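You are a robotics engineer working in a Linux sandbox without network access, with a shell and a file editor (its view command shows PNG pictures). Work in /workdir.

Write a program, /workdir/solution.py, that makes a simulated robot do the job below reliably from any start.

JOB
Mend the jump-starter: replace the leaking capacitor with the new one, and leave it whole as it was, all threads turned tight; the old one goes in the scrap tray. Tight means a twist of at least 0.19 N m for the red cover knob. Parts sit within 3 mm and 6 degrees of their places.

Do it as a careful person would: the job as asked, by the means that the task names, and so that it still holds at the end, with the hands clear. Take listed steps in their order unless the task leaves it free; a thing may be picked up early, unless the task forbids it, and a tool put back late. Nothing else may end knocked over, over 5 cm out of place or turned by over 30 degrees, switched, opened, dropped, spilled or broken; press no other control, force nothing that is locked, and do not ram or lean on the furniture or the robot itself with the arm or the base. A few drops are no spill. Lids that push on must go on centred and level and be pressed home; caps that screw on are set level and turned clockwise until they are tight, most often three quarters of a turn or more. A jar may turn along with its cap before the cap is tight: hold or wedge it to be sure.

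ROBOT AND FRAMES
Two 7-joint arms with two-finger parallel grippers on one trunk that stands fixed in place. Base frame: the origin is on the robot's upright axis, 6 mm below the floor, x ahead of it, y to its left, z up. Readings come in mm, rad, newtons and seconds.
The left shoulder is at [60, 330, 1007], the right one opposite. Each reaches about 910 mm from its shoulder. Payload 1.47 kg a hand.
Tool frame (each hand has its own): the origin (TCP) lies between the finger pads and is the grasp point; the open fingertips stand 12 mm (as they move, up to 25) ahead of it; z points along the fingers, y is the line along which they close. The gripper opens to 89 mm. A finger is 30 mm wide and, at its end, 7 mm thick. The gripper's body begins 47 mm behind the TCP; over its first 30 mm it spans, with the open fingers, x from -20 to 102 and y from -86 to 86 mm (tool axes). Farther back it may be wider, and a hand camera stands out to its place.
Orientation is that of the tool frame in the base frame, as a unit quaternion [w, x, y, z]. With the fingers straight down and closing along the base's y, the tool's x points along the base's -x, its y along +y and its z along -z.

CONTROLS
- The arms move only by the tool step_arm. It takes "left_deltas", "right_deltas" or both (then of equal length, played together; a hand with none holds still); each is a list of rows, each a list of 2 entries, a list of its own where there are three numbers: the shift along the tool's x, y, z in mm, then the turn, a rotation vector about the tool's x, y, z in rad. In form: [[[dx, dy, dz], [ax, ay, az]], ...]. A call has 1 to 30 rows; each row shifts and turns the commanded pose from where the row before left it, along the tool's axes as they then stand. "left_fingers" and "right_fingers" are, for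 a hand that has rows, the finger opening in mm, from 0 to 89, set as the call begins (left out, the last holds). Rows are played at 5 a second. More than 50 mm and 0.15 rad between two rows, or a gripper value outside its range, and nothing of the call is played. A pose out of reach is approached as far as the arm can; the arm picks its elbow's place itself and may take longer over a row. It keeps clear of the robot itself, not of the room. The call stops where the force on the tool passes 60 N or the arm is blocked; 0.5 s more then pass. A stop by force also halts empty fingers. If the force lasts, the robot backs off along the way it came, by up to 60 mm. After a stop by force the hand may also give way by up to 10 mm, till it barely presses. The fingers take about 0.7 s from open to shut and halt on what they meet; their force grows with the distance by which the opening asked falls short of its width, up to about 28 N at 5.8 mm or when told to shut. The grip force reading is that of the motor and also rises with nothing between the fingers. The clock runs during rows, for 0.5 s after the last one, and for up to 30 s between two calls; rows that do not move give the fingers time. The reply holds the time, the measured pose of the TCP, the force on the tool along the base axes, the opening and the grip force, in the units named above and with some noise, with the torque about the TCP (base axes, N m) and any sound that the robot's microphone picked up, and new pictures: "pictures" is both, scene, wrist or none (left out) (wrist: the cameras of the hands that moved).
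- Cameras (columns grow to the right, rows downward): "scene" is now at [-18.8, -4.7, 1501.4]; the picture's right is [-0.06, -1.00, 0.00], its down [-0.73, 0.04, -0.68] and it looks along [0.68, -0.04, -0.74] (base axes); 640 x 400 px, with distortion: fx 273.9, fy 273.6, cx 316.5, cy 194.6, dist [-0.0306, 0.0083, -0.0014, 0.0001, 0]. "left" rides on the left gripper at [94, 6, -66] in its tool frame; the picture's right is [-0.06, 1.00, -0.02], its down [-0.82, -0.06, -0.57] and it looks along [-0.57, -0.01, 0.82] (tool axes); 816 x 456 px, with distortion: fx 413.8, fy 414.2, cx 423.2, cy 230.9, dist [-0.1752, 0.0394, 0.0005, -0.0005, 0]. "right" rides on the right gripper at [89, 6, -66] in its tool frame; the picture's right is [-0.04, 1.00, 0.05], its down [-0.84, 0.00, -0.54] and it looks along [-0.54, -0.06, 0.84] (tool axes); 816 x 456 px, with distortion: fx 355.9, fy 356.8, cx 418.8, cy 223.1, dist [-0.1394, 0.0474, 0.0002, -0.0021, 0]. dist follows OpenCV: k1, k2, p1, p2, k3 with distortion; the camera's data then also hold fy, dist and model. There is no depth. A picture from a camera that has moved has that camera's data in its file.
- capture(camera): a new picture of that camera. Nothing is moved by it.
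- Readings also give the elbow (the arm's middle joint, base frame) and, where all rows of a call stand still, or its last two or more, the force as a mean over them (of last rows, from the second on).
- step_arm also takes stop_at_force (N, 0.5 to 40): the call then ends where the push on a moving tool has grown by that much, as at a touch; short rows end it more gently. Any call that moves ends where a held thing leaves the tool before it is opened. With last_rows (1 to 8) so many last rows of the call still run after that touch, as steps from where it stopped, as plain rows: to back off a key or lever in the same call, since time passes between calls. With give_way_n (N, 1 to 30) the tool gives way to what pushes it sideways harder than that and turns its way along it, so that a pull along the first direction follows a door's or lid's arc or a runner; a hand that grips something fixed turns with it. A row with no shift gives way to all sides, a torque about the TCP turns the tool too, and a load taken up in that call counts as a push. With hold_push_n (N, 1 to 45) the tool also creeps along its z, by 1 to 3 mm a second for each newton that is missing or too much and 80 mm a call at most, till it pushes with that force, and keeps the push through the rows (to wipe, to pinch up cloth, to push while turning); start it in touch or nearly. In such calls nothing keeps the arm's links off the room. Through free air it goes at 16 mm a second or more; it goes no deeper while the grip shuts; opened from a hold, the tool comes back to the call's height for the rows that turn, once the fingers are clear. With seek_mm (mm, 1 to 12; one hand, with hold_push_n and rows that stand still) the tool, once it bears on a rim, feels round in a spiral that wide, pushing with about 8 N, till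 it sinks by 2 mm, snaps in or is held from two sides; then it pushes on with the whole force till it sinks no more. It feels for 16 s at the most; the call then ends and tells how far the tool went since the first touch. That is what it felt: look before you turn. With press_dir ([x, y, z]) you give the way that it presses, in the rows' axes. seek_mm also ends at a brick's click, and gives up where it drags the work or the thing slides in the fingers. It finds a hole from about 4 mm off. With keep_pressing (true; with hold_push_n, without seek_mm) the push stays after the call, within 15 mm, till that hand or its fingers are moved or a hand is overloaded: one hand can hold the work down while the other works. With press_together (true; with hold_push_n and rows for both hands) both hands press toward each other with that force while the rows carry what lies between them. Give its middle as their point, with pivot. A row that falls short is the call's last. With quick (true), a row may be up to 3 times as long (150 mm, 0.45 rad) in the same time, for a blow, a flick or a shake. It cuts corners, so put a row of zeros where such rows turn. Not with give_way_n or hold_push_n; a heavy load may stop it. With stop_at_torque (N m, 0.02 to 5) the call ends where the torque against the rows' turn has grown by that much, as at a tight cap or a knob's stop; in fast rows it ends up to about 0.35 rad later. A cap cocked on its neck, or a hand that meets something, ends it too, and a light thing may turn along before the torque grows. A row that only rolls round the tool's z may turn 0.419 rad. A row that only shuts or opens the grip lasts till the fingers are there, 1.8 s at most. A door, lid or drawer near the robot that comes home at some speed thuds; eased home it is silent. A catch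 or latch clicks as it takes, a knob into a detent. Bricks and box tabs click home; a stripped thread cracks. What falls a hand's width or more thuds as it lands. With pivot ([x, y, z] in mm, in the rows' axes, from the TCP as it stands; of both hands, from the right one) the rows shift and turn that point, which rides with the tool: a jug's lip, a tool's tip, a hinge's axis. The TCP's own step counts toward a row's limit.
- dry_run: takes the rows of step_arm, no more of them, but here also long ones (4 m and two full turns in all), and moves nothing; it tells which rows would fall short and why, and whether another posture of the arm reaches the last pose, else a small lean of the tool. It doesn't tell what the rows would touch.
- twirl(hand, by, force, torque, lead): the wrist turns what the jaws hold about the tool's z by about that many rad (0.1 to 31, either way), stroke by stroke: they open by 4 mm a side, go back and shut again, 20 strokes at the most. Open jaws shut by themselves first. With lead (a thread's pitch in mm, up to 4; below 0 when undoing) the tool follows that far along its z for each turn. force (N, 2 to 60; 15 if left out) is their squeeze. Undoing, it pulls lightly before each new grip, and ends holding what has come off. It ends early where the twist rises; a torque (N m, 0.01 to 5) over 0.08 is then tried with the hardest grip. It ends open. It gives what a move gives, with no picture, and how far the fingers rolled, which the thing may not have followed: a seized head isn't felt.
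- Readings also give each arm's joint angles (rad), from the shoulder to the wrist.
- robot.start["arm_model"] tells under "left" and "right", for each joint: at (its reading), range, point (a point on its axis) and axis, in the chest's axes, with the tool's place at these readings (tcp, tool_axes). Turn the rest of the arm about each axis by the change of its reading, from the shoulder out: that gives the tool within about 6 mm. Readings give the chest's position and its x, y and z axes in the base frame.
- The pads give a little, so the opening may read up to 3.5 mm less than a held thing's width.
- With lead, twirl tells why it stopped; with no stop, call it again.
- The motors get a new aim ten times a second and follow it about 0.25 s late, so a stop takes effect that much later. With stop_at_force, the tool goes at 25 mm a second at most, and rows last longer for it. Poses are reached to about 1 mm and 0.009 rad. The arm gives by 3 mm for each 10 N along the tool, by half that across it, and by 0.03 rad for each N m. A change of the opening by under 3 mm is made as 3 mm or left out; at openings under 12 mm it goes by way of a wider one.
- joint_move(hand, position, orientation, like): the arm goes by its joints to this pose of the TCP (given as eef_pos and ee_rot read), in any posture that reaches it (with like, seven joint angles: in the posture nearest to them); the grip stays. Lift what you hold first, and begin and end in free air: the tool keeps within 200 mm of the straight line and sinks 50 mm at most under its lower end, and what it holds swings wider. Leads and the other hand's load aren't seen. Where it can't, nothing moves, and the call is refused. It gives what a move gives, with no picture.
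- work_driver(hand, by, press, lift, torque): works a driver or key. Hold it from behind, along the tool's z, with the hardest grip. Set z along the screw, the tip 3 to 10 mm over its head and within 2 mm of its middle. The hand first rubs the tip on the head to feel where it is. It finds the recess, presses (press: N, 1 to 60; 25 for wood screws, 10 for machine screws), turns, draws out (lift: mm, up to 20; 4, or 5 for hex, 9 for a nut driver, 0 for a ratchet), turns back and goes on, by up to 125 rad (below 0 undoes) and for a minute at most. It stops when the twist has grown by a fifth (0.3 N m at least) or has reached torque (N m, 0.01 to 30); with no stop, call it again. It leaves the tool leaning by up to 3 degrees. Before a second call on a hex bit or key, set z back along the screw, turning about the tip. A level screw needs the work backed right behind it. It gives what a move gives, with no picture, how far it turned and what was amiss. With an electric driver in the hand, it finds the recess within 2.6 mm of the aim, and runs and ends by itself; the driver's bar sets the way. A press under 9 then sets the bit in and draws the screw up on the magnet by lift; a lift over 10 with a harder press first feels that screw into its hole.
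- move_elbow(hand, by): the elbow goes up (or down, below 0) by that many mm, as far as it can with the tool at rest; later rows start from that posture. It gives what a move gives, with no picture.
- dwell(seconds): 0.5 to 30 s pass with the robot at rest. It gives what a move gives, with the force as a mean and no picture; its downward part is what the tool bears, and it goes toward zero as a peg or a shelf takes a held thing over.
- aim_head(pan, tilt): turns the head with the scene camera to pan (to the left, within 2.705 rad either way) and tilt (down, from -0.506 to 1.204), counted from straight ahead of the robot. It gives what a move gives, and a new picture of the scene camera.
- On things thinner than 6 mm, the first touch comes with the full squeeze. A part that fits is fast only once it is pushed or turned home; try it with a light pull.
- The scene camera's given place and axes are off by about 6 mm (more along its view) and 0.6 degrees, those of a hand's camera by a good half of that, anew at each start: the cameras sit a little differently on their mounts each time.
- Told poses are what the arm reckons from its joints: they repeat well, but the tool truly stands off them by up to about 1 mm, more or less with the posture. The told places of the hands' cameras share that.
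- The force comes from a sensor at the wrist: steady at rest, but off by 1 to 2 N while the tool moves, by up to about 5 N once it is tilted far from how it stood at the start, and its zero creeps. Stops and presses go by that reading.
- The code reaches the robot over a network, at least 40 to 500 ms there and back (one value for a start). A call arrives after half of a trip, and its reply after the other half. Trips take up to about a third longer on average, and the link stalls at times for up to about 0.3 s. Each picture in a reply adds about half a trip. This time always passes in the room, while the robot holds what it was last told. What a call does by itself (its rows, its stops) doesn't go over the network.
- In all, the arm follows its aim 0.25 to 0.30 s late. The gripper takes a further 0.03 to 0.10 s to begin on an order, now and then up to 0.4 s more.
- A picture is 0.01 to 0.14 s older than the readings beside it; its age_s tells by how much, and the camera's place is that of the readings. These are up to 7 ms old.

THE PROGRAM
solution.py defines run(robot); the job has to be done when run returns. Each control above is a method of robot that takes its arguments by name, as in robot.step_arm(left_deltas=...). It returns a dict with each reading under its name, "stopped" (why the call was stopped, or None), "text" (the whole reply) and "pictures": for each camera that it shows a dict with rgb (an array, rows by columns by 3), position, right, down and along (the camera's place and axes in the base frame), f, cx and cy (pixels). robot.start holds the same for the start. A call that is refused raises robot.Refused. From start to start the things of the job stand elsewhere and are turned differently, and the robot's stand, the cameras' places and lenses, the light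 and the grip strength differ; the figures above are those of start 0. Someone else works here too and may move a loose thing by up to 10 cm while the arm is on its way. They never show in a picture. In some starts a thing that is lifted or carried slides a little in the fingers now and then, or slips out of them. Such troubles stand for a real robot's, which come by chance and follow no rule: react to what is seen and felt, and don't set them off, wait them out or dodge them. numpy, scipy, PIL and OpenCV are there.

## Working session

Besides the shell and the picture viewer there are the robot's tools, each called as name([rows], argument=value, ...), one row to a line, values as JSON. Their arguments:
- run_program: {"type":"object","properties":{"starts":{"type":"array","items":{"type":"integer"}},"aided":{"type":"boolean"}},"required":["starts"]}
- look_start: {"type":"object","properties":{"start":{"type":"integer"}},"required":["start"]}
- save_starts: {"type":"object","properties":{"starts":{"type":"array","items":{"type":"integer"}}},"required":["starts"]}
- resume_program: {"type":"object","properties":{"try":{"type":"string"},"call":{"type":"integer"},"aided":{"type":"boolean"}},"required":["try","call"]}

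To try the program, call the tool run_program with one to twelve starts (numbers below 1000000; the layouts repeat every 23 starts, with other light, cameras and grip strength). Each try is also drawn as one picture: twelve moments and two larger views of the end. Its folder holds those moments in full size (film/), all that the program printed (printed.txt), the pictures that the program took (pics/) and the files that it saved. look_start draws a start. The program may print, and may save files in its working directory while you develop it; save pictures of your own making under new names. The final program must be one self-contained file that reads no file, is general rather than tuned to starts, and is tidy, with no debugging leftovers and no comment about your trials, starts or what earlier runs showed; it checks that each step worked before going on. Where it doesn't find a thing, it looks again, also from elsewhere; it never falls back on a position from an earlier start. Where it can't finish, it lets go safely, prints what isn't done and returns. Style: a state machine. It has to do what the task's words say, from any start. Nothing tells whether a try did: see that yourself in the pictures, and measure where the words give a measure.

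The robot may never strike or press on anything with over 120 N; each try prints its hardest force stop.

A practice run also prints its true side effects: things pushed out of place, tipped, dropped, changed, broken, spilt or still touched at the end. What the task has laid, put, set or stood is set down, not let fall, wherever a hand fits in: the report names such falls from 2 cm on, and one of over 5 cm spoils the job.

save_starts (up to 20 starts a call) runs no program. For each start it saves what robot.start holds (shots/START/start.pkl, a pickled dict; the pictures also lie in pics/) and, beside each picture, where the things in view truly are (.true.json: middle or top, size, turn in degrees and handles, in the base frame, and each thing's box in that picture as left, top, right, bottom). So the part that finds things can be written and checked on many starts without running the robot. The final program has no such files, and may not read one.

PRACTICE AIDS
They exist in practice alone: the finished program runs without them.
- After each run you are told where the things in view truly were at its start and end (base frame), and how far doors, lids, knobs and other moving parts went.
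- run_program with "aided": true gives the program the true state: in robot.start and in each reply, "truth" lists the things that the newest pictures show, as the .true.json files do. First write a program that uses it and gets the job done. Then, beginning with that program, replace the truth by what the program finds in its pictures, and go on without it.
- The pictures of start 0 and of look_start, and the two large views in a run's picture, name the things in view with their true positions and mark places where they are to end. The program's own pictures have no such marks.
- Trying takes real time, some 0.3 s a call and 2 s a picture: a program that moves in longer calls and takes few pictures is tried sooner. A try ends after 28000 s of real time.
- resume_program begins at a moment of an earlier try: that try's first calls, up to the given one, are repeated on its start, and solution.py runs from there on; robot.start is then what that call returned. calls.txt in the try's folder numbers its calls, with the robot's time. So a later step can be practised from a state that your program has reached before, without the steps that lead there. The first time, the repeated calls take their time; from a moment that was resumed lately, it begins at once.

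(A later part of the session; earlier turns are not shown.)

```bash
cd /workdir && ls && cat build.sh && wc -l src/* dev/* && cat src/a_geom.py src/b_arm.py
```

```text
__pycache__
build.sh
dev
lst.py
mont.py
pics
runs
shots
solution.py
src
start0
#!/bin/sh
cd /workdir
cat src/[a-g]_*.py > solution.py
[ "$1" = dbg ] && cat dev/dbg.py $2 >> solution.py
python3 -m py_compile solution.py && wc -l solution.py
   121 src/a_geom.py
   183 src/b_arm.py
   257 src/c_vision.py
   146 src/d_things.py
   157 src/e_place.py
   237 src/f_hands.py
   435 src/g_job.py
    54 dev/dbg.py
    19 dev/e1.py
    22 dev/e2.py
    16 dev/e3.py
    23 dev/e4.py
    23 dev/e5.py
    37 dev/e6.py
    26 dev/e7.py
   157 dev/f1.py
    23 dev/f2.py
    26 dev/f3.py
    54 dev/fh.py
    18 dev/geo.py
    72 dev/lib0.py
    32 dev/off.py
    12 dev/t1.py
    28 dev/t2.py
    20 dev/t3.py
    17 dev/t4.py
    19 dev/t5.py
    17 dev/t6.py
    21 dev/x1.py
  2272 total
"""Replaces the leaking capacitor of a jump-starter. Lengths in mm, angles in rad, forces in N."""

from collections import Counter
from dataclasses import dataclass, replace
from itertools import cycle, islice

import cv2
import numpy as np
from scipy import ndimage
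from scipy.optimize import least_squares
from scipy.spatial.transform import Rotation

DEG = np.pi / 180
UP = np.array([0.0, 0.0, 1.0])


class Trouble(Exception):
    """A step did not work."""


# ---------------------------------------------------------------- geometry

def wrap(angle):
    return (angle + np.pi) % (2 * np.pi) - np.pi


def turn_z(angle):
    c, s = np.cos(angle), np.sin(angle)
    return np.array([[c, -s, 0], [s, c, 0], [0, 0, 1]])


def at_height(point, z):
    return np.array([point[0], point[1], z], float)


PAD_AHEAD = 12.5    # from the TCP to the middle of the shut pads
TIP_AHEAD = 12.3    # from there to the fingertips


@dataclass(frozen=True)
class Pose:
    """Place of a hand: the point between its pads, the direction of its camera side,
    and how far the fingers lean from straight down toward that direction."""
    point: np.ndarray
    heading: float
    lean: float = 0.0

    @classmethod
    def of_tool(cls, tcp, axes):
        return cls(tcp + PAD_AHEAD * axes[:, 2], np.arctan2(axes[1, 0], axes[0, 0]), np.arcsin(axes[2, 0]))

    @classmethod
    def with_tips_at(cls, point, heading, lean=0.0):
        """The pose whose pads lie over the point and whose lowest finger corner is level with it."""
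        return cls(point + UP * (TIP_AHEAD * np.cos(lean) + 15 * abs(np.sin(lean))), heading, lean)

    @property
    def axes(self):
        c, s = np.cos(self.lean), np.sin(self.lean)
        return turn_z(self.heading) @ np.array([[c, 0, s], [0, -1, 0], [s, 0, -c]])

    @property
    def tcp(self):
        return self.point - PAD_AHEAD * self.axes[:, 2]

    def shifted(self, by):
        return replace(self, point=self.point + by)

    def raised(self, by):
        return self.shifted(UP * by)

    def at_height(self, z):
        return replace(self, point=at_height(self.point, z))

    def turned(self, by):
        return replace(self, heading=self.heading + by)


@dataclass(frozen=True)
class Block:
    """Something that stands on the bench, as an upright prism with rounded corners."""
    top: np.ndarray
    half: tuple = (0.0, 0.0)
    yaw: float = 0.0
    radius: float = 0.0

    def beside(self, points):
        """Level distance of points from the outline, below zero inside."""
        out = np.abs((points[..., :2] - self.top[:2]) @ turn_z(self.yaw)[:2, :2]) - self.half
        return np.linalg.norm(np.maximum(out, 0), axis=-1) + np.minimum(out.max(-1), 0) - self.radius

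    def distance(self, points):
        return np.maximum(self.beside(points), points[..., 2] - self.top[2])


def hand_outline(opening):
    """Points on the fingers, the gripper's body and its camera, in tool axes from the TCP."""
    side = opening / 2
    slabs = [((-15, 15), (side, side + 8), 24), ((-15, 15), (side, side + 11), 8),
             ((-15, 15), (side, side + 20), -8), ((-15, 15), (side, side + 32), -28),
             ((-20, 20), (0, max(side + 42, 62)), -47), ((-20, 102), (0, 50), -47),
             ((-42, 110), (0, 55), -77)]
    return np.array([(x, sign * y, z) for xs, ys, z in slabs for sign in (1, -1)
                     for x in np.linspace(*xs, 2 + int(np.ptp(xs) / 20))
                     for y in np.linspace(*ys, 2 + int(np.ptp(ys) / 20))])


def finger_hulls(opening):
    outline = hand_outline(opening)
    fingers = outline[outline[:, 2] > -40]
    return [fingers[sign * fingers[:, 1] >= 0] for sign in (1, -1)]


SIGHT_LINE = np.linspace((23, 0, -13), (69, 0, -48), 4)    # from between the fingers toward the camera


def clearance(pose, outline, blocks):
    points = pose.tcp + np.vstack([outline, SIGHT_LINE]) @ pose.axes.T
    return min(block.distance(points).min() for block in blocks)


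# ---------------------------------------------------------------- arms

STILL = [[0, 0, 0], [0, 0, 0]]
OUTSTRETCHED = [0.1, 0.4, 0.0, 1.6, 0.0, 1.2, 0.0]    # the posture with the longest reach


class Link:
    """The robot with its newest readings."""

    def __init__(self, robot):
        self.robot = robot
        self.readings = robot.start

    def call(self, control, **arguments):
        try:
            reply = getattr(self.robot, control)(**arguments)
        except self.robot.Refused as refusal:
            raise Trouble(f"{control} was refused: {refusal}") from refusal
        self.readings = {**self.readings, **reply}
        return reply


class Arm:
    """One arm. It keeps track of the commanded pose, since the robot takes only steps."""

    def __init__(self, link, side):
        self.link = link
        self.side = side
        self.sign = 1 if side == "left" else -1
        self.shoulder = np.array([60.0, 330.0 * self.sign, 1007.0])
        self.rest = Pose(np.array([560.0, 430.0 * self.sign, 970.0]), 60 * DEG * self.sign)
        self.shut = False
        self.adopt_measured()

    def reading(self, name):
        return np.array(self.link.readings[f"{self.side}_{name}"], float)

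    @property
    def tool(self):
        w, x, y, z = self.reading("ee_rot")
        return self.reading("eef_pos"), Rotation.from_quat([x, y, z, w]).as_matrix()

    @property
    def measured(self):
        return Pose.of_tool(*self.tool)

    @property
    def gap(self):
        return float(self.reading("finger_gap"))

    @property
    def force(self):
        return self.reading("wrist_force")

    @property
    def twist(self):
        """Torque on the hand about the upright line through its pads, in N m."""
        return (self.reading("ft_torque") - PAD_AHEAD / 1000 * np.cross(self.tool[1][:, 2], self.force))[2]

    def adopt_measured(self):
        self.aim = self.tool
        self.pose = self.measured

    def bearing(self, point):
        return np.arctan2(point[1] - self.shoulder[1], point[0] - self.shoulder[0])

    def wrist_heading(self, pose):
        """The heading as the wrist counts it: its stop lies where the camera side faces the shoulder."""
        bearing = self.bearing(pose.point)
        return bearing + wrap(pose.heading - bearing)

    def reaches(self, pose):
        along = pose.axes[:, 2]
        flange = pose.tcp - 247 * along - self.shoulder
        stretch = np.hypot(flange @ along, np.linalg.norm(np.cross(flange, along)) - 76)
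        roll = abs(wrap(pose.heading - self.bearing(pose.point)))
        return 400 < stretch < 641 and roll < 162 * DEG

    def drawn_in(self, pose):
        """The pose, drawn toward the shoulder and turned off the wrist's stop as far as need be."""
        bearing = self.bearing(pose.point)
        pose = replace(pose, heading=bearing + np.clip(wrap(pose.heading - bearing), -160 * DEG, 160 * DEG))
        nearer = (pose.shifted(turn_z(bearing) @ [-by, 0, 0]) for by in range(0, 300, 4))
        return next((near for near in nearer if self.reaches(near)), pose)

    def on_way_to(self, goal, share):
        """The pose at this share of the way from the commanded one to the goal."""
        start = self.pose
        return Pose(start.point + share * (goal.point - start.point),
                    start.heading + share * (self.wrist_heading(goal) - self.wrist_heading(start)),
                    start.lean + share * (goal.lean - start.lean))

    def rows_to(self, goal, step, swing):
        """Rows that lead straight from the commanded pose to the goal."""
        start, end = self.pose, self.on_way_to(goal, 1)
        length = np.linalg.norm(end.point - start.point)
        angle = np.hypot(end.heading - start.heading, end.lean - start.lean)
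        if start.lean or goal.lean or length > 1:    # only a pure roll may be fast
            swing = min(swing, 0.14)
        count = int(np.ceil(max(length / step, angle / swing, 1)))
        first = 1 if np.allclose(self.aim[1], start.axes, atol=0.002) else 0
        rows = []
        for share in np.arange(first, count + 1) / count:
            pose = self.on_way_to(goal, share)
            tcp, axes = self.aim
            shift = np.round(axes.T @ (pose.tcp - tcp), 1)    # the robot takes no finer steps
            spin = np.round(Rotation.from_matrix(axes.T @ pose.axes).as_rotvec(), 3)
            if abs(spin[2]) > 0.145:
                spin[:2] = 0
            rows.append([shift.tolist(), spin.tolist()])
            self.aim = tcp + axes @ shift, axes @ Rotation.from_rotvec(spin).as_matrix()
        self.pose = goal
        return rows

    def move(self, *goals, step=40.0, swing=0.41, fingers=None, wait=0, settle=0, **options):
        """Goes through the goals, with still rows before and after. Returns why it was cut short, if so."""
        rows = [row for goal in goals for row in self.rows_to(goal, step, swing)]
        rows = [STILL] * wait + rows + [STILL] * settle
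        if fingers is not None:
            self.shut = fingers == 0
            options[f"{self.side}_fingers"] = float(np.clip(fingers, 0, 89))
        for first in range(0, len(rows), 30):
            reply = self.link.call("step_arm", **{f"{self.side}_deltas": rows[first:first + 30]}, **options)
            stop = reply["stopped"] or ("out of reach" if "out of reach" in reply["text"] else None)
            if stop:
                self.adopt_measured()
                return stop
        return None

    def set_fingers(self, opening, settle=1):
        self.move(fingers=opening, wait=1, settle=settle)

    def reach(self, goal, **options):
        """Goes to a pose in free air and corrects what is left over."""
        if options or np.linalg.norm(self.pose.tcp - goal.tcp) > 0.1 or self.pose.heading != goal.heading:
            self.move(goal, settle=1, **options)
        for _ in range(2):
            tcp, axes = self.tool
            askew = Rotation.from_matrix(axes.T @ goal.axes).magnitude()
            if np.linalg.norm(tcp - goal.tcp) < 0.8 and askew < 0.6 * DEG:
                return
            self.adopt_measured()
            self.move(goal, settle=1)
        if np.linalg.norm(self.measured.point - goal.point) > 3:
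            raise Trouble(f"the {self.side} hand does not get to its place")

    def feel(self, goal, force, step=5.0, **options):
        """Goes slowly toward a pose till the hand meets something. Tells whether it did."""
        way = goal.point - self.pose.point
        stop = self.move(goal, step=step, stop_at_force=force, **options)
        if stop and "line" in stop:    # after a touch the commanded pose stays on its line
            self.pose = goal.shifted(way * ((self.measured.point - goal.point) @ way) / max(way @ way, 1e-6))
            self.aim = self.pose.tcp, self.pose.axes
        return bool(stop)

    def ease(self, goal, force=8.0, **options):
        """Goes slowly to a pose, where nothing should be in the way."""
        if self.feel(goal, force, **options):
            raise Trouble(f"the {self.side} hand met something on its way")

    def touch_down(self, z, force=3.0):
        """Lowers the hand till it bears on something, to 5 mm under z at most. Returns how far over z it is."""
        height = np.inf
        for _ in range(3):
            touched = self.feel(self.pose.at_height(z - 5), force, step=1.4)
            before, height = height, self.measured.point[2] - z
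            if not touched or height < 1.5 or before - height < 0.7:
                break
        return height

    def seek(self, force, spread):
        """Presses down and feels round till what the hand holds sinks into its place."""
        self.move(settle=5, hold_push_n=force, seek_mm=spread, press_dir=(-UP @ self.pose.axes).round(3).tolist())
        self.adopt_measured()

    def unfold(self):
        """Takes the rest pose in the posture that reaches farthest."""
        x, y, z, w = Rotation.from_matrix(self.rest.axes).as_quat()
        self.link.call("joint_move", hand=self.side, position=self.rest.tcp.tolist(),
                       orientation=[w, x, y, z], like=OUTSTRETCHED)
        self.adopt_measured()
```

```bash
cd /workdir && cat src/c_vision.py src/d_things.py
```

```text
# ---------------------------------------------------------------- seeing

class Camera:
    """What is learnt about a hand camera: its error on the mount and its colour cast."""

    def __init__(self):
        self.mount = np.zeros(6)    # shift and turn in the camera's axes
        self.gain = np.ones(3, np.float32)


class View:
    """An undistorted picture. The fingers, and what they hold, are blanked out."""

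    def __init__(self, picture, camera, hidden=()):
        self.camera = camera
        self.told = (np.array(picture["position"], float),
                     np.array([picture["right"], picture["down"], picture["along"]], float).T)
        height, width = picture["rgb"].shape[:2]
        size = (int(1.25 * width), int(1.15 * height))
        self.focal, self.middle = picture["f"], np.array(size) / 2
        lens = [[picture["f"], 0, picture["cx"]], [0, picture.get("fy", picture["f"]), picture["cy"]], [0, 0, 1]]
        ideal = [[self.focal, 0, self.middle[0]], [0, self.focal, self.middle[1]], [0, 0, 1]]
        grid = cv2.initUndistortRectifyMap(np.array(lens), np.array(picture.get("dist", [0] * 5), float), None,
                                           np.array(ideal), size, cv2.CV_32FC1)
        smooth = cv2.GaussianBlur(np.asarray(picture["rgb"], np.float32), (0, 0), 0.8)
        self.raw = cv2.remap(smooth, *grid, cv2.INTER_LINEAR, borderValue=(np.nan,) * 3)
        blank = np.pad(np.zeros((size[1] - 2, size[0] - 2), np.uint8), 1, constant_values=1)
        for corners in hidden:
            hull = cv2.convexHull(self.project(corners).astype(np.int32))
            cv2.fillConvexPoly(blank, hull, 1)
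            cv2.polylines(blank, [hull], True, 1, 12)
        self.raw[blank > 0] = np.nan
        self.develop()

    def develop(self):
        """Makes two maps a colour: tone for exact edges, and share, which ignores brightness."""
        red, green, blue = np.moveaxis(self.raw * self.camera.gain, -1, 0)
        light = (red + green) / 2 + 10
        self.tone = {"red": red - 0.75 * green, "teal": green - red, "dark": -light}
        self.share = {"red": np.clip(3.5 * (red - green) / light - 0.3, 0, 1),
                      "teal": np.clip(3.5 * (np.minimum(green, 1.25 * blue) - red) / light - 0.3, 0, 1),
                      "dark": -2.2 * np.log(light + 1.5 * np.maximum(red - 1.1 * green, 0))}

    def frame(self, mount=None):
        mount = self.camera.mount if mount is None else mount
        position, axes = self.told
        return position + axes @ mount[:3], axes @ cv2.Rodrigues(mount[3:])[0]

    @property
    def eye(self):
        return self.frame()[0]

    def project(self, points, mount=None):
        position, axes = self.frame(mount)
        return self.to_pixels((points - position) @ axes)

    def to_pixels(self, seen):
        return seen[..., :2] * (self.focal / np.maximum(seen[..., 2:], 5)) + self.middle.astype(seen.dtype)

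    @staticmethod
    def read(image, pixels):
        column = np.clip(pixels[..., 0] + 0.5, 0, image.shape[1] - 1).astype(np.int32)
        row = np.clip(pixels[..., 1] + 0.5, 0, image.shape[0] - 1).astype(np.int32)
        return image[row, column]

    def outward(self, points, tangents):
        run = self.project(points + 0.2 * tangents) - self.project(points)
        return run[:, ::-1] * [-1, 1] / (np.linalg.norm(run, axis=1, keepdims=True) + 1e-9)


@dataclass(frozen=True)
class Solid:
    """A convex part of a thing. Without a colour it only hides other parts; an inlay is a gap in the colour."""
    corners: np.ndarray
    colour: str = None
    name: str = ""
    inlay: bool = False


def box(half, low, high):
    return np.array([(x, y, z) for x in (-half[0], half[0]) for y in (-half[1], half[1]) for z in (low, high)])


def drum(radius, low, high, x=0.0):
    angles = np.arange(36) * 10 * DEG
    return np.array([(x + radius * np.cos(a), radius * np.sin(a), z) for a in angles for z in (low, high)])


@dataclass(frozen=True)
class Thing:
    """Solids, the uppermost first, with the place of their frame and the blocks that may hide them."""
    solids: tuple
    origin: np.ndarray
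    yaw: float = 0.0
    scale: float = 1.0
    among: tuple = ()

    def place(self, points):
        return self.origin + self.scale * np.asarray(points, float) @ turn_z(self.yaw).T

    def moved(self, shift, turn=0.0):
        return replace(self, origin=self.origin + shift, yaw=self.yaw + turn)

    def outlines(self, view, count=60):
        """Yields each coloured solid with points and tangents, in the thing's frame, of its unhidden outline."""
        eye = (view.eye - self.origin) @ turn_z(self.yaw) / self.scale

        def flat(points):
            return (100 * (points[:, :2] - eye[:2]) / np.maximum(eye[2] - points[:, 2:], 1)).astype(np.float32)

        screens = []
        for solid in self.solids:
            loop = solid.corners[cv2.convexHull(flat(solid.corners), returnPoints=False)[:, 0]]
            if solid.colour:
                sides = np.roll(loop, -1, 0) - loop
                lengths = np.linalg.norm(sides, axis=1)
                ends = np.cumsum(lengths)
                total = int(count * np.sqrt(ends[-1] / 200))
                stations = (np.arange(total) + 0.5) * ends[-1] / total
                index = np.searchsorted(ends, stations)
                tangents = sides[index] / lengths[index, None]
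                points = loop[index] + tangents * (stations - ends[index] + lengths[index])[:, None]
                free = np.array([solid.inlay or all(cv2.pointPolygonTest(s, spot, True) < -1.5 for s in screens)
                                 for spot in flat(points).tolist()])
                rays = self.place(points + np.linspace(0.02, 0.7, 30)[:, None, None] * (eye - points))
                for block in self.among:
                    free &= block.distance(rays).min(0) > 0
                yield solid, points[free], tangents[free] * (-1 if solid.inlay else 1)
            screens.append(flat(loop))


def contrast(thing, views, shifts, width):
    """For each shift of the thing, how well its outlines part its colours from the ground, from 0 to 1."""
    found, seen, wanted = np.zeros(len(shifts)), np.zeros(len(shifts)), 0
    for view in views:
        position, axes = view.frame()
        for solid, points, tangents in thing.outlines(view, 30):
            points = thing.place(points)
            local = (points - position) @ axes
            outward = view.outward(points, tangents @ turn_z(thing.yaw).T)
            across = (outward * width * view.focal / np.maximum(local[:, 2:], 50)).astype(np.float32)
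            pixels = view.to_pixels(local.astype(np.float32) + (shifts @ axes).astype(np.float32)[:, None])
            share = view.share[solid.colour]
            step = view.read(share, pixels - across) - view.read(share, pixels + across)
            found += np.nansum(np.clip(step, 0, 1), axis=1)
            seen += np.isfinite(step).sum(axis=1)
            wanted += len(points)
    return found / np.maximum(seen, 0.6 * wanted / np.sqrt(len(views)) + 1e-9)


def level_grid(reach_x, reach_y, pitch):
    xs, ys = (pitch * np.arange(-(reach // pitch), reach // pitch + 1) for reach in (reach_x, reach_y))
    return np.stack(np.meshgrid(xs, ys, [0.0], indexing="ij"), -1).reshape(-1, 3)


def search(thing, views, spread, turn=0.0):
    """The best place within a spread and a turn of the given one, from coarse to fine, with its contrast."""
    best = 0.0
    for pitch, width in ((3.0, 4.0), (1.2, 1.5)):
        shifts = level_grid(spread, spread, pitch)
        turns = np.linspace(-turn, turn, 1 + 2 * int(np.ceil(turn * 60 / pitch)))
        scores = np.array([contrast(thing.moved(0, angle), views, shifts, width) for angle in turns])
        scores -= 0.015 * np.linalg.norm(shifts, axis=1) / spread
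        angle, shift = np.unravel_index(scores.argmax(), scores.shape)
        thing, best = thing.moved(shifts[shift], turns[angle]), max(best, scores.max())
        spread, turn = 2 * pitch, min(turn, pitch / 60)
    return best, thing


@dataclass(frozen=True)
class Edges:
    """Outline points of a solid with the picture edges that belong to them."""
    view: View
    solid: Solid
    points: np.ndarray
    pixels: np.ndarray
    outward: np.ndarray
    in_view: int

    def errors(self, thing, mount=None):
        return ((self.view.project(thing.place(self.points), mount) - self.pixels) * self.outward).sum(1)


def find_edges(thing, views, within):
    """The sharpest edges of the right colour within so many mm of the thing's outlines."""
    found = []
    for view in views:
        reach = max(3, round(within * view.focal / np.linalg.norm(thing.origin - view.eye)))
        offsets = np.arange(-reach - 2, reach + 3)
        for solid, points, tangents in thing.outlines(view):
            pixels = view.project(thing.place(points))
            outward = view.outward(thing.place(points), tangents @ turn_z(thing.yaw).T)
            line = pixels[:, None] + offsets[:, None] * outward[:, None]
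            tone = ndimage.map_coordinates(view.tone[solid.colour], line.T[::-1], order=1, cval=np.nan).T
            rim = view.project(thing.place(points * [1, 1, 0] + UP * solid.corners[:, 2].max()))
            wall = ((pixels - rim) * outward).sum(1)    # a wall that is seen narrow blurs into its rim
            valid = np.isfinite(tone).all(1) & ((wall < 1) | (wall > min(reach, 5) + 3))
            drop = np.nan_to_num(tone[:, :-2] - tone[:, 2:])
            best = drop[:, 1:-1].argmax(1) + 1
            before, peak, after = (drop[np.arange(len(drop)), best + k] for k in (-1, 0, 1))
            good = valid & (peak > 6) & (peak >= np.maximum(before, after))
            offset = offsets[best + 1] + 0.5 * (after - before) / np.maximum(2 * peak - before - after, 1e-3)
            found.append(Edges(view, solid, points[good], (pixels + offset[:, None] * outward)[good],
                               outward[good], int(valid.sum())))
    return found


def support(thing, views, name=None):
    """The share of the thing's outlines, or of one solid's, that lies on picture edges."""
    edges = [e for e in find_edges(thing, views, 1.5) if name in (None, e.solid.name)]
    return sum((np.abs(e.errors(thing)) < 2.5).sum() for e in edges) / max(sum(e.in_view for e in edges), 20)


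def damped(errors, scale):
    """Errors reshaped so that least squares pays little heed to those far over the scale."""
    return np.sign(errors) * np.sqrt(np.log1p((errors / scale) ** 2))


def refine(thing, views):
    """Shifts and turns the thing on the bench till its outlines lie on the picture edges."""
    for within in (2.5, 1.2):
        edges, start = find_edges(thing, views, within), thing

        def nudged(x):
            return start.moved([x[0], x[1], 0], x[2] * DEG)

        def errors(x):
            return np.concatenate([damped(e.errors(nudged(x)), within) for e in edges] + [x / 5])

        thing = nudged(least_squares(errors, np.zeros(3)).x)
    return thing


def calibrate(thing, views, stages):
    """Fits the thing's place, height and size together with the mounts of the cameras that saw it."""
    cameras = list({id(view.camera): view.camera for view in views}.values())
    doubt = np.array([2.5, 2.5, 4.0, 0.005, 0.005, 0.005])
    for within in stages:
        edges, start = find_edges(thing, views, within), thing

        def unpack(x):
            fitted = replace(start.moved(x[:3], x[3] * DEG), scale=start.scale * (1 + x[4] / 100))
            return fitted, x[5:5 + 6 * len(cameras)].reshape(-1, 6) * doubt, x[-3 * len(views):].reshape(-1, 3)

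        def errors(x):
            fitted, mounts, slack = unpack(x)
            rows = [e.errors(fitted, mounts[cameras.index(e.view.camera)]
                             + np.pad(0.3 * slack[views.index(e.view)], (0, 3))) for e in edges]
            return np.concatenate([0.5 * damped(row, within) for row in rows] + [x[:5] / 30, x[5:]])

        guess = np.concatenate([np.zeros(5), *(c.mount / doubt for c in cameras), np.zeros(3 * len(views))])
        thing, mounts, _ = unpack(least_squares(errors, guess, method="lm", ftol=1e-4).x)
        for camera, mount in zip(cameras, mounts):
            camera.mount = mount
    return thing


# ---------------------------------------------------------------- the things of the job

# Proportions of the jump-starter at scale 1: x along the case from its middle, z from the bench.
STUD_X = (68.0, -68.0)
SEAT_X = (41.4, 0.0, -41.4)
SEAT_Z, LEDGE_Z, COVER_Z, STUD_Z, KNOB_Z = 17.0, 39.9, 82.9, 93.0, 97.0
CASE_HALF = (89.9, 38.85)
COVER_HALF = (81.05, 24.5)


@dataclass(frozen=True)
class Kind:
    """Shape of a loose part, from the middle of its underside."""
    solids: tuple
    half: tuple
    radius: float
    height: float
    tips: float = 0.0    # height of the fingertips in a grasp

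    @property
    def width(self):
        return 2 * (self.half[1] + self.radius)

    @property
    def is_round(self):
        return self.half[0] == 0


KNOB = Kind((Solid(drum(12.9, 4, 14), "red"),), (0, 0), 13, 14, tips=3)
COVER = Kind((*(Solid(drum(4.6, 43, 43.01, x), "dark") for x in STUD_X), Solid(box(COVER_HALF, 0, 43), "dark")),
             COVER_HALF, 0, 43, tips=15)
CAPACITOR = Kind((Solid(drum(16.4, 0, 58), "teal", "can"), Solid(drum(13.2, 59.4, 59.41), "teal", "top", inlay=True)),
                 (0, 0), 16.5, 60, tips=31)
LEAKING = replace(CAPACITOR, solids=(Solid(drum(16.6, 0, 59), "dark"),))
TRAY = Kind((Solid(box((47, 62), 0, 28), "red"),), (38, 53), 10, 29)

BENCH_PITCH = 3.0
BENCH = (level_grid(231, 441, BENCH_PITCH) + [670, 0, 0]).reshape(155, -1, 3)    # all that the hands can reach


def device_solids(knob_rises, covered=True, sound_seats=()):
    """The jump-starter with knobs so far up these studs, and with its cover or with its capacitors bare."""
    knobs = [Solid(KNOB.solids[0].corners + [STUD_X[stud], 0, COVER_Z + rise], "red", f"knob {stud}")
             for stud, rise in knob_rises.items()]
    if covered:
        upper = [Solid(box(COVER_HALF, LEDGE_Z, COVER_Z), "dark", "cover")]
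    else:
        top = CAPACITOR.solids[1]
        upper = [replace(top, corners=top.corners + [SEAT_X[seat], 0, SEAT_Z]) for seat in sound_seats]
        upper += [Solid(drum(17, LEDGE_Z, SEAT_Z + CAPACITOR.height, x)) for x in SEAT_X]
    return (*knobs, *upper, Solid(box(CASE_HALF, SEAT_Z, LEDGE_Z), "red", "case"))


def showing_only(thing, *names):
    return replace(thing, solids=tuple(s if s.name.startswith(names) else replace(s, colour=None)
                                       for s in thing.solids))


def blobs(views, colour, z, size, count, allowed=True):
    """Places on the level z where the views show a patch of this colour and about this size."""
    total, seen = 0.0, 0.5
    sigma = size / 3.5 / BENCH_PITCH
    for view in views:
        share = view.read(view.share[colour], view.project(BENCH + UP * z))
        valid = np.isfinite(share).astype(np.float32)
        inner, outer = (cv2.GaussianBlur(np.nan_to_num(share), (0, 0), s) / (cv2.GaussianBlur(valid, (0, 0), s) + 1e-3)
                        for s in (sigma, 2 * sigma))
        total, seen = total + valid * (inner - outer), seen + valid
    score = np.where(allowed, total / seen, 0)
    peaks = (score == ndimage.maximum_filter(score, 7)) & (score > 0.01)
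    return BENCH[peaks][np.argsort(-score[peaks])[:count]]


def find_device(views):
    """The closed jump-starter on a bench of unknown height: two red knobs with the rest between them."""
    solids, guesses = device_solids({0: 0.0, 1: 0.0}), []
    for z in np.arange(815.0, 876.0, 15.0):
        spots = blobs(views, "red", z - 4, 28, 14)
        for left in spots:
            for right in spots:
                scale = np.linalg.norm(left - right) / np.ptp(STUD_X)
                if 0.9 < scale < 1.25 and left[1] - right[1] > abs(left[0] - right[0]):
                    guess = Thing(solids, at_height((left + right) / 2, z - KNOB_Z * scale),
                                  np.arctan2(left[1] - right[1], left[0] - right[0]), scale)
                    fit = np.mean([contrast(guess, [view], level_grid(6, 6, 3.0), 4).max() for view in views])
                    guesses.append((fit, guess))
    for _, guess in sorted(guesses, key=lambda pair: -pair[0])[:3]:
        device = fit_device(guess, views)
        if min(support(device, views, solid.name) for solid in solids) > 0.6:
            return device
        for view in views:
            view.camera.mount = np.zeros(6)
    return None


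def fit_device(device, views):
    rough = calibrate(showing_only(device, "knob"), views, (8, 4))
    return calibrate(replace(rough, solids=device.solids), views, (3, 1.5, 1))


def mat_colour(view, device):
    """The colour of the mat round the jump-starter, or None where this view does not show it."""
    beside = Block(device.origin, np.multiply(CASE_HALF, device.scale), device.yaw).beside(BENCH)
    colours = view.read(view.raw, view.project(BENCH[(beside > 15) & (beside < 70)] + UP * device.origin[2]))
    colours = colours[np.isfinite(colours).all(1)]
    return np.median(colours, axis=0) if len(colours) > 500 else None


def balance_colours(views, device):
    """Takes out each camera's colour cast, so that the mat is grey."""
    samples = [(view.camera, mat_colour(view, device)) for view in views]
    for view in views:
        casts = [colour / colour.mean() for camera, colour in samples if camera is view.camera and colour is not None]
        if casts:
            view.camera.gain = (1 / np.median(casts, axis=0)).astype(np.float32)
        view.develop()


def mat_room(views, device):
    """For each point of the bench grid, how far inside the mat it lies."""
    votes, seen = 0, 0
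    for view in views:
        mat = mat_colour(view, device)
        if mat is not None:
            ratio = view.read(view.raw, view.project(BENCH + UP * device.origin[2])) / mat
            light = ratio.mean(-1)
            green = (2 * ratio[..., 1] - ratio[..., 0] - ratio[..., 2]) / (light + 0.01)
            votes = votes + ((np.ptp(ratio, axis=-1) < 0.3 * light) & (green < 0.16) & (abs(light - 0.9) < 0.45))
            seen = seen + np.isfinite(light)
    patches, _ = ndimage.label(ndimage.binary_opening(votes > 0.3 * seen, iterations=2))
    largest = np.argwhere(patches == np.bincount(patches[patches > 0], minlength=1).argmax())
    inside = cv2.fillConvexPoly(np.zeros(patches.shape, np.uint8), cv2.convexHull(largest[:, ::-1].astype(np.int32)), 1)
    return BENCH_PITCH * ndimage.distance_transform_edt(np.pad(inside, 1))[1:-1, 1:-1]


def find_part(kind, views, z, scale, allowed, among):
    """The best match of a loose part that stands anywhere on the level z, with its contrast."""
    matches = [(0.0, None)]
    for spot in blobs(views, kind.solids[0].colour, z + 0.6 * kind.height * scale, kind.width * scale,
                      6 if kind.is_round else 3, allowed):
        guess = Thing(kind.solids, at_height(spot, z), 0.0, scale, among)
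        matches.append(search(guess, views, 15 + 1.3 * abs(kind.half[0] - kind.half[1]),
                              0.0 if kind.is_round else 90 * DEG))
    return max(matches, key=lambda match: match[0])
```

```bash
cd /workdir && cat src/e_place.py src/f_hands.py
```

```text
# ---------------------------------------------------------------- the workplace

@dataclass(eq=False)
class Part:
    name: str
    kind: Kind
    thing: Thing = None    # where it stands loose; None while it is fitted, held or lost
    rise: float = 0.0      # of a fitted knob: how far it stands up its thread

    @property
    def block(self):
        return block_of(self.kind, self.thing)


def block_of(kind, thing):
    return Block(thing.place([0, 0, kind.height]), np.multiply(kind.half, thing.scale), thing.yaw,
                 kind.radius * thing.scale)


class Workplace:
    """What is known about the things on the bench."""

    def __init__(self, case, views):
        self.case = case
        self.room = mat_room(views, case)
        self.knobs = [Part("left knob", KNOB), Part("right knob", KNOB)]
        self.cover = Part("cover", COVER)
        self.old = Part("leaking capacitor", LEAKING)
        self.new = Part("new capacitor", CAPACITOR)
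        self.tray = Part("scrap tray", TRAY)
        self.parts = [self.tray, self.new, self.cover, *self.knobs, self.old]
        self.fitted = {self.cover, self.old, *self.knobs}
        self.seat = None

    @property
    def scale(self):
        return self.case.scale

    @property
    def bench_z(self):
        return self.case.origin[2]

    @property
    def free_z(self):
        """Over this height nothing is in the way."""
        return self.bench_z + KNOB_Z * self.scale + 12

    @property
    def loose(self):
        return [part for part in self.parts if part.thing]

    @property
    def device(self):
        rises = {stud: knob.rise / self.scale for stud, knob in enumerate(self.knobs) if knob in self.fitted}
        sound = [] if self.seat is None else [seat for seat in range(len(SEAT_X)) if seat != self.seat]
        return replace(self.case, solids=device_solids(rises, self.cover in self.fitted, sound),
                       among=tuple(part.block for part in self.loose))

    def in_case(self, kind, x, z):
        return replace(self.case, solids=kind.solids, origin=self.case.place([x, 0, z]), among=())

    def home(self, part):
        """The part where it belongs in the jump-starter."""
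        if part in self.knobs:
            return self.in_case(KNOB, STUD_X[self.knobs.index(part)], COVER_Z + part.rise / self.scale)
        if part is self.cover:
            return self.in_case(COVER, 0, LEDGE_Z)
        return self.in_case(part.kind, SEAT_X[self.seat], SEAT_Z)

    def blocks(self, *without):
        """All that stands on the bench, but for some parts."""
        case = self.case
        blocks = [Block(case.place([0, 0, LEDGE_Z]), np.multiply(CASE_HALF, case.scale), case.yaw, 3)]
        blocks += [Block(case.place([x, 0, STUD_Z]), radius=3) for x in STUD_X]
        blocks += [block_of(CAPACITOR, self.in_case(CAPACITOR, x, SEAT_Z))
                   for seat, x in enumerate(SEAT_X) if seat != self.seat]
        blocks += [block_of(part.kind, self.home(part)) for part in self.fitted - set(without)
                   if part is not self.old or self.seat is not None]
        return (*blocks, *(part.block for part in self.loose if part not in without))

    def obstacles(self, *without):
        """The blocks with the bench, and with room for the leaflet that leans back behind the work."""
        blocks = self.blocks()
        back = max(b.top[0] + b.radius + np.abs(turn_z(b.yaw)[0, :2]) @ b.half for b in blocks) + 20
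        stairs = [Block(np.array([back + run + 500, 0, self.bench_z + 2 * run + 40]), (500, 900))
                  for run in range(0, 100, 20)]
        return (*self.blocks(*without), *stairs, Block(self.case.origin - 2 * UP, (900, 900)))

    def room_at(self, points):
        index = np.round((points - BENCH[0, 0])[..., :2] / BENCH_PITCH).astype(int)
        index = np.clip(index, 0, np.array(self.room.shape) - 1)
        return self.room[index[..., 0], index[..., 1]]

    def free_places(self, part, near):
        """Yields the part at places on the mat with room for the fingers, the nearest first."""
        blocks = self.blocks(part)
        if part is not self.cover and self.cover in self.fitted:
            blocks += tuple(block_of(COVER, place)
                            for place in islice(self.free_places(self.cover, self.case.origin), 1))
        spots = BENCH[::2, ::2].reshape(-1, 3) + UP * self.bench_z
        half = (np.array(part.kind.half) + part.kind.radius) * self.scale
        rim = np.array([(x, y, 0) for x in np.linspace(-half[0], half[0], 9) for y in (-half[1], 0, half[1])])
        ranked = []
        for turn in (0,) if part.kind.is_round else (0, 15 * DEG, -15 * DEG, 90 * DEG):
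            points = spots[:, None] + rim @ turn_z(self.case.yaw + turn).T
            apart = np.min([block.beside(points).min(1) for block in blocks], axis=0)
            inside = self.room_at(points).min(1)
            fit = (apart > 22) & (inside > 4) & (points[..., 0].max(1) < self.case.origin[0] + 25)
            fit &= points[..., 1].min(1) > self.tray.thing.origin[1] - 20
            cost = (np.linalg.norm(spots[:, :2] - near[:2], axis=1) + 30 * abs(turn)
                    + 6 * np.maximum(32 - apart, 0) + 3 * np.maximum(25 - inside, 0))
            ranked += [(c, turn, tuple(spot)) for c, spot in zip(cost[fit], spots[fit])]
        for _, turn, spot in sorted(ranked):
            yield Thing(part.kind.solids, np.array(spot), self.case.yaw + turn, self.scale)

    def sight_case(self, views, spread=12, turn=8 * DEG):
        """Brings the place of the case up to date. Tells whether it was seen."""
        device = self.device
        score, found = search(device, views, spread, turn)
        if np.linalg.norm(found.origin - device.origin) < 2.5 and abs(found.yaw - device.yaw) < 2 * DEG:
            found = device
        found = refine(showing_only(found, "case", "knob", "top"), views)
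        seen = score > 0.5 and support(found, views, "case") > 0.5
        if seen:
            self.case = found
        return seen

    def sight_part(self, part, views):
        """Brings the place of a loose part up to date. Tells whether it was seen."""
        guess = replace(part.thing, among=self.blocks(part, self.tray))
        score, found = search(guess, views, 15, 0.0 if part.kind.is_round else 8 * DEG)
        if score > 0.4:
            part.thing = refine(found, views)
        return score > 0.4

    def find_loose(self, part, views):
        """Looks for a part all over the mat."""
        blocks = self.blocks(self.tray)
        allowed = np.all([self.room > 0] + [block.beside(BENCH) > 5 for block in blocks], axis=0)
        score, thing = find_part(part.kind, views, self.bench_z, 1.0 if part is self.tray else self.scale,
                                 allowed, blocks)
        if score > 0.4:
            part.thing = thing

    def take_stock(self, views):
        """Finds again all that is not fitted, since it may have been moved."""
        for part in [part for part in self.loose if not self.sight_part(part, views)]:
            part.thing = None
        for part in self.parts:
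            if not part.thing and part not in self.fitted:
                self.find_loose(part, views)

    @property
    def scrapped(self):
        return bool(self.old.thing and self.tray.thing and self.tray.block.beside(self.old.thing.origin) < -10)


# ---------------------------------------------------------------- handling

LEANS = np.arange(0, 37, 4) * DEG
AROUND = np.array(sorted(range(-150, 151, 15), key=abs)) * DEG
FINGER_ROOM = 16.0    # how much wider than a part the fingers open


@dataclass(frozen=True)
class Hold:
    """A part in a hand: its underside lies so far ahead of the pads, along the heading, and below them."""
    arm: Arm
    part: Part
    ahead: float
    below: float

    def pose_for(self, place, like):
        """The pose, with heading and lean like another, that has the part at this place."""
        return replace(like, point=place.origin - turn_z(like.heading) @ [self.ahead, 0, -self.below])


def following(pose, before, after):
    """The pose carried along with a thing that was seen at another place."""
    turn = after.yaw - before.yaw
    return Pose(after.origin + turn_z(turn) @ (pose.point - before.origin), pose.heading + turn, pose.lean)


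class Hands:
    """Looking, reaching, picking up and setting down."""

    def __init__(self, link):
        self.link = link
        self.arms = [Arm(link, "left"), Arm(link, "right")]
        self.cameras = {arm: Camera() for arm in self.arms}
        self.work = None
        self.hold = None

    # Looking

    def look(self, arm):
        picture = self.link.call("capture", camera=arm.side)["pictures"][arm.side]
        tcp, axes = arm.tool
        hidden = [tcp + hull @ axes.T for hull in finger_hulls(arm.gap)]
        if self.hold:
            kind, scale = self.hold.part.kind, self.work.scale
            hidden.append(arm.measured.point + drum(kind.radius * scale + 1, -3, kind.height * scale)
                          - UP * self.hold.below)
        return View(picture, self.cameras[arm], hidden)

    def overview(self, x, lean):
        """Pictures of the whole bench from above."""
        views = []
        for arm in reversed(self.arms):
            for y in (230.0, 50.0):
                self.travel(arm, arm.drawn_in(Pose(np.array([x, y * arm.sign, 965.0]), 0.0, lean)),
                            fingers=89, settle=1)
                views.append(self.look(arm))
        return views

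    def look_at(self, arm, target, heading, lean=0.0, height=70.0, **options):
        """A picture with the target near its middle, from this high over it or higher."""
        pose = Pose(target, heading, lean)
        height = max(height, self.carry_z(pose) - target[2])
        eye, ray = pose.axes @ [92, 0, -78], pose.axes @ [-0.56, 0, 0.83]
        pose = pose.shifted(at_height(ray * (eye[2] + height) / ray[2] - eye, height))
        self.travel(arm, arm.drawn_in(pose), settle=1, **options)
        return self.look(arm)

    def sight_case(self, view):
        if not self.work.sight_case([view]):
            raise Trouble("the jump-starter is not where it was")

    def sight_part(self, part, view):
        if not self.work.sight_part(part, [view]):
            raise Trouble(f"the {part.name} is not where it was")

    # Planning

    def opening(self, kind):
        return kind.width * self.work.scale + FINGER_ROOM

    def grasp(self, arm, kind, place, lean, obstacles):
        """The best pose of this lean in which the arm can hold and lift a part at a place, or None."""
        tips = place.place([0, 0, kind.tips])
        outline = hand_outline(self.opening(kind))
        headings = [place.yaw, place.yaw + np.pi]
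        if kind.is_round:
            headings += list(arm.bearing(tips) + AROUND)
        best, most = None, 2.5
        for heading in headings:
            pose = Pose.with_tips_at(tips, heading, lean)
            if arm.reaches(pose) and arm.reaches(pose.raised(self.work.free_z - place.origin[2])):
                room = min(clearance(pose, outline, obstacles), 14)
                if room > most + 0.5:
                    best, most = pose, room
        return best

    def ways(self, point):
        """Arms and leans to work at a point with, the most upright and nearest first."""
        arms = sorted(self.arms, key=lambda arm: np.linalg.norm(point - arm.shoulder))
        return [(arm, lean) for lean in LEANS for arm in arms]

    def plan_carry(self, part, source, target=None):
        """The arm with its pose for taking a part from the source to the target, or to any free place."""
        obstacles = self.work.obstacles(part, *([self.work.tray] if part is self.work.old else []))
        for arm, lean in self.ways(source.origin):
            pick = self.grasp(arm, part.kind, source, lean, obstacles)
            if pick and (self.grasp(arm, part.kind, target, lean, obstacles) if target
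                         else self.plan_parking(arm, part, pick)):
                return arm, pick
        raise Trouble(f"no hand gets at the {part.name}")

    def plan_parking(self, arm, part, pose):
        """A free place for the part, with the pose for setting it down there from this one, or None."""
        obstacles = self.work.obstacles(part)
        for place in islice(self.work.free_places(part, pose.point), 0, 900, 3):
            easy = arm.reaches(Pose(at_height(place.origin, self.work.free_z + 60), arm.bearing(place.origin)))
            put = easy and self.grasp(arm, part.kind, place, pose.lean, obstacles)
            if put:
                return place, put
        return None

    # Moving

    def carry_z(self, pose):
        """The lowest height at which a hand passes over everything."""
        if not self.work:
            return -np.inf
        hanging = Pose.with_tips_at(np.zeros(3), 0, pose.lean).point[2]
        return self.work.free_z + (max(hanging, self.hold.below) if self.hold else hanging)

    def rise(self, arm):
        if arm.pose.point[2] < self.carry_z(arm.pose) - 3:
            arm.move(arm.pose.at_height(self.carry_z(arm.pose)), step=20)
            self.check_hold()

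    def withdraw(self, arm):
        if np.linalg.norm(arm.pose.point - arm.rest.point) > 10:
            self.fly(arm, arm.rest)

    def travel(self, arm, goal, **options):
        """Has the other arm make way and goes to the goal, or to the lowest free height over it."""
        self.withdraw(self.arms[1 - self.arms.index(arm)])
        self.fly(arm, goal, **options)

    def fly(self, arm, goal, **options):
        self.rise(arm)
        goal = goal.at_height(max(goal.point[2], self.carry_z(goal)))
        for _ in range(3):
            straight = [arm.on_way_to(goal, share / 6) for share in range(1, 6)]
            detour = [arm.drawn_in(pose) for pose in straight if not arm.reaches(pose)]
            stop = arm.move(*detour, goal, step=30 if self.hold else 45, **options)
            self.check_hold()
            if not stop:
                return
        raise Trouble(f"the {arm.side} arm was held up: {stop}")

    def grips(self, arm, part):
        return abs(arm.gap - part.kind.width * self.work.scale) < 3.5

    def check_hold(self):
        hold = self.hold
        if hold and not self.grips(hold.arm, hold.part):
            self.hold = None
            raise Trouble(f"the {hold.part.name} has left the fingers")

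    def straddle(self, arm, grasp):
        """Lowers the open fingers round a part."""
        arm.reach(grasp.at_height(arm.pose.point[2]))
        arm.ease(grasp, settle=1)
        arm.reach(grasp)

    def shut_on(self, arm, part):
        arm.set_fingers(0)
        if not self.grips(arm, part):
            raise Trouble(f"the fingers missed the {part.name}")

    def take_hold(self, arm, part, place):
        """Shuts the fingers on a part at a place."""
        self.shut_on(arm, part)
        pose = arm.measured
        ahead, _, up = (place.origin - pose.point) @ turn_z(pose.heading)
        self.hold = Hold(arm, part, ahead, -up)
        part.thing = None

    def pick_up(self, arm, part, grasp):
        """Takes a loose part, with a look from afar and one from close by."""
        planned = part.thing
        top = planned.place([0, 0, part.kind.height])
        self.sight_part(part, self.look_at(arm, top, grasp.heading, grasp.lean, 0 if part.kind.is_round else 90,
                                           fingers=self.opening(part.kind)))
        over = following(grasp.raised((part.kind.height - part.kind.tips) * planned.scale + 12), planned, part.thing)
        self.travel(arm, over)
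        arm.ease(over, settle=1)
        if part.kind.is_round:
            self.sight_part(part, self.look(arm))
        self.straddle(arm, following(grasp, planned, part.thing))
        self.take_hold(arm, part, part.thing)

    def set_down(self, place, like):
        """Stands the held part at a place and lets go of it."""
        arm, part = self.hold.arm, self.hold.part
        pose = self.hold.pose_for(place, like)
        self.travel(arm, pose)
        arm.feel(pose.raised(9), 5)
        height = arm.touch_down(pose.point[2])
        self.check_hold()
        if not -4 < height < 16:
            raise Trouble(f"the {part.name} finds no footing")
        part.thing = place
        self.let_go()

    def let_go(self):
        hold, self.hold = self.hold, None
        hold.arm.set_fingers(self.opening(hold.part.kind))
        self.rise(hold.arm)

    def park(self):
        """Sets the held part down on a free place."""
        plan = self.plan_parking(self.hold.arm, self.hold.part, self.hold.arm.pose)
        if not plan:
            raise Trouble(f"there is no free place for the {self.hold.part.name}")
        self.set_down(*plan)

    def come_free(self):
        """Puts down what is carried, and takes both hands off the work."""
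        if self.hold and self.hold.part in self.work.fitted:
            self.hold.arm.touch_down(self.hold.pose_for(self.work.home(self.hold.part), self.hold.arm.pose).point[2])
            self.let_go()
        elif self.hold:
            self.park()
        for arm in self.arms:
            if arm.shut:
                arm.set_fingers(arm.gap + FINGER_ROOM)
        for arm in self.arms:
            self.withdraw(arm)
```

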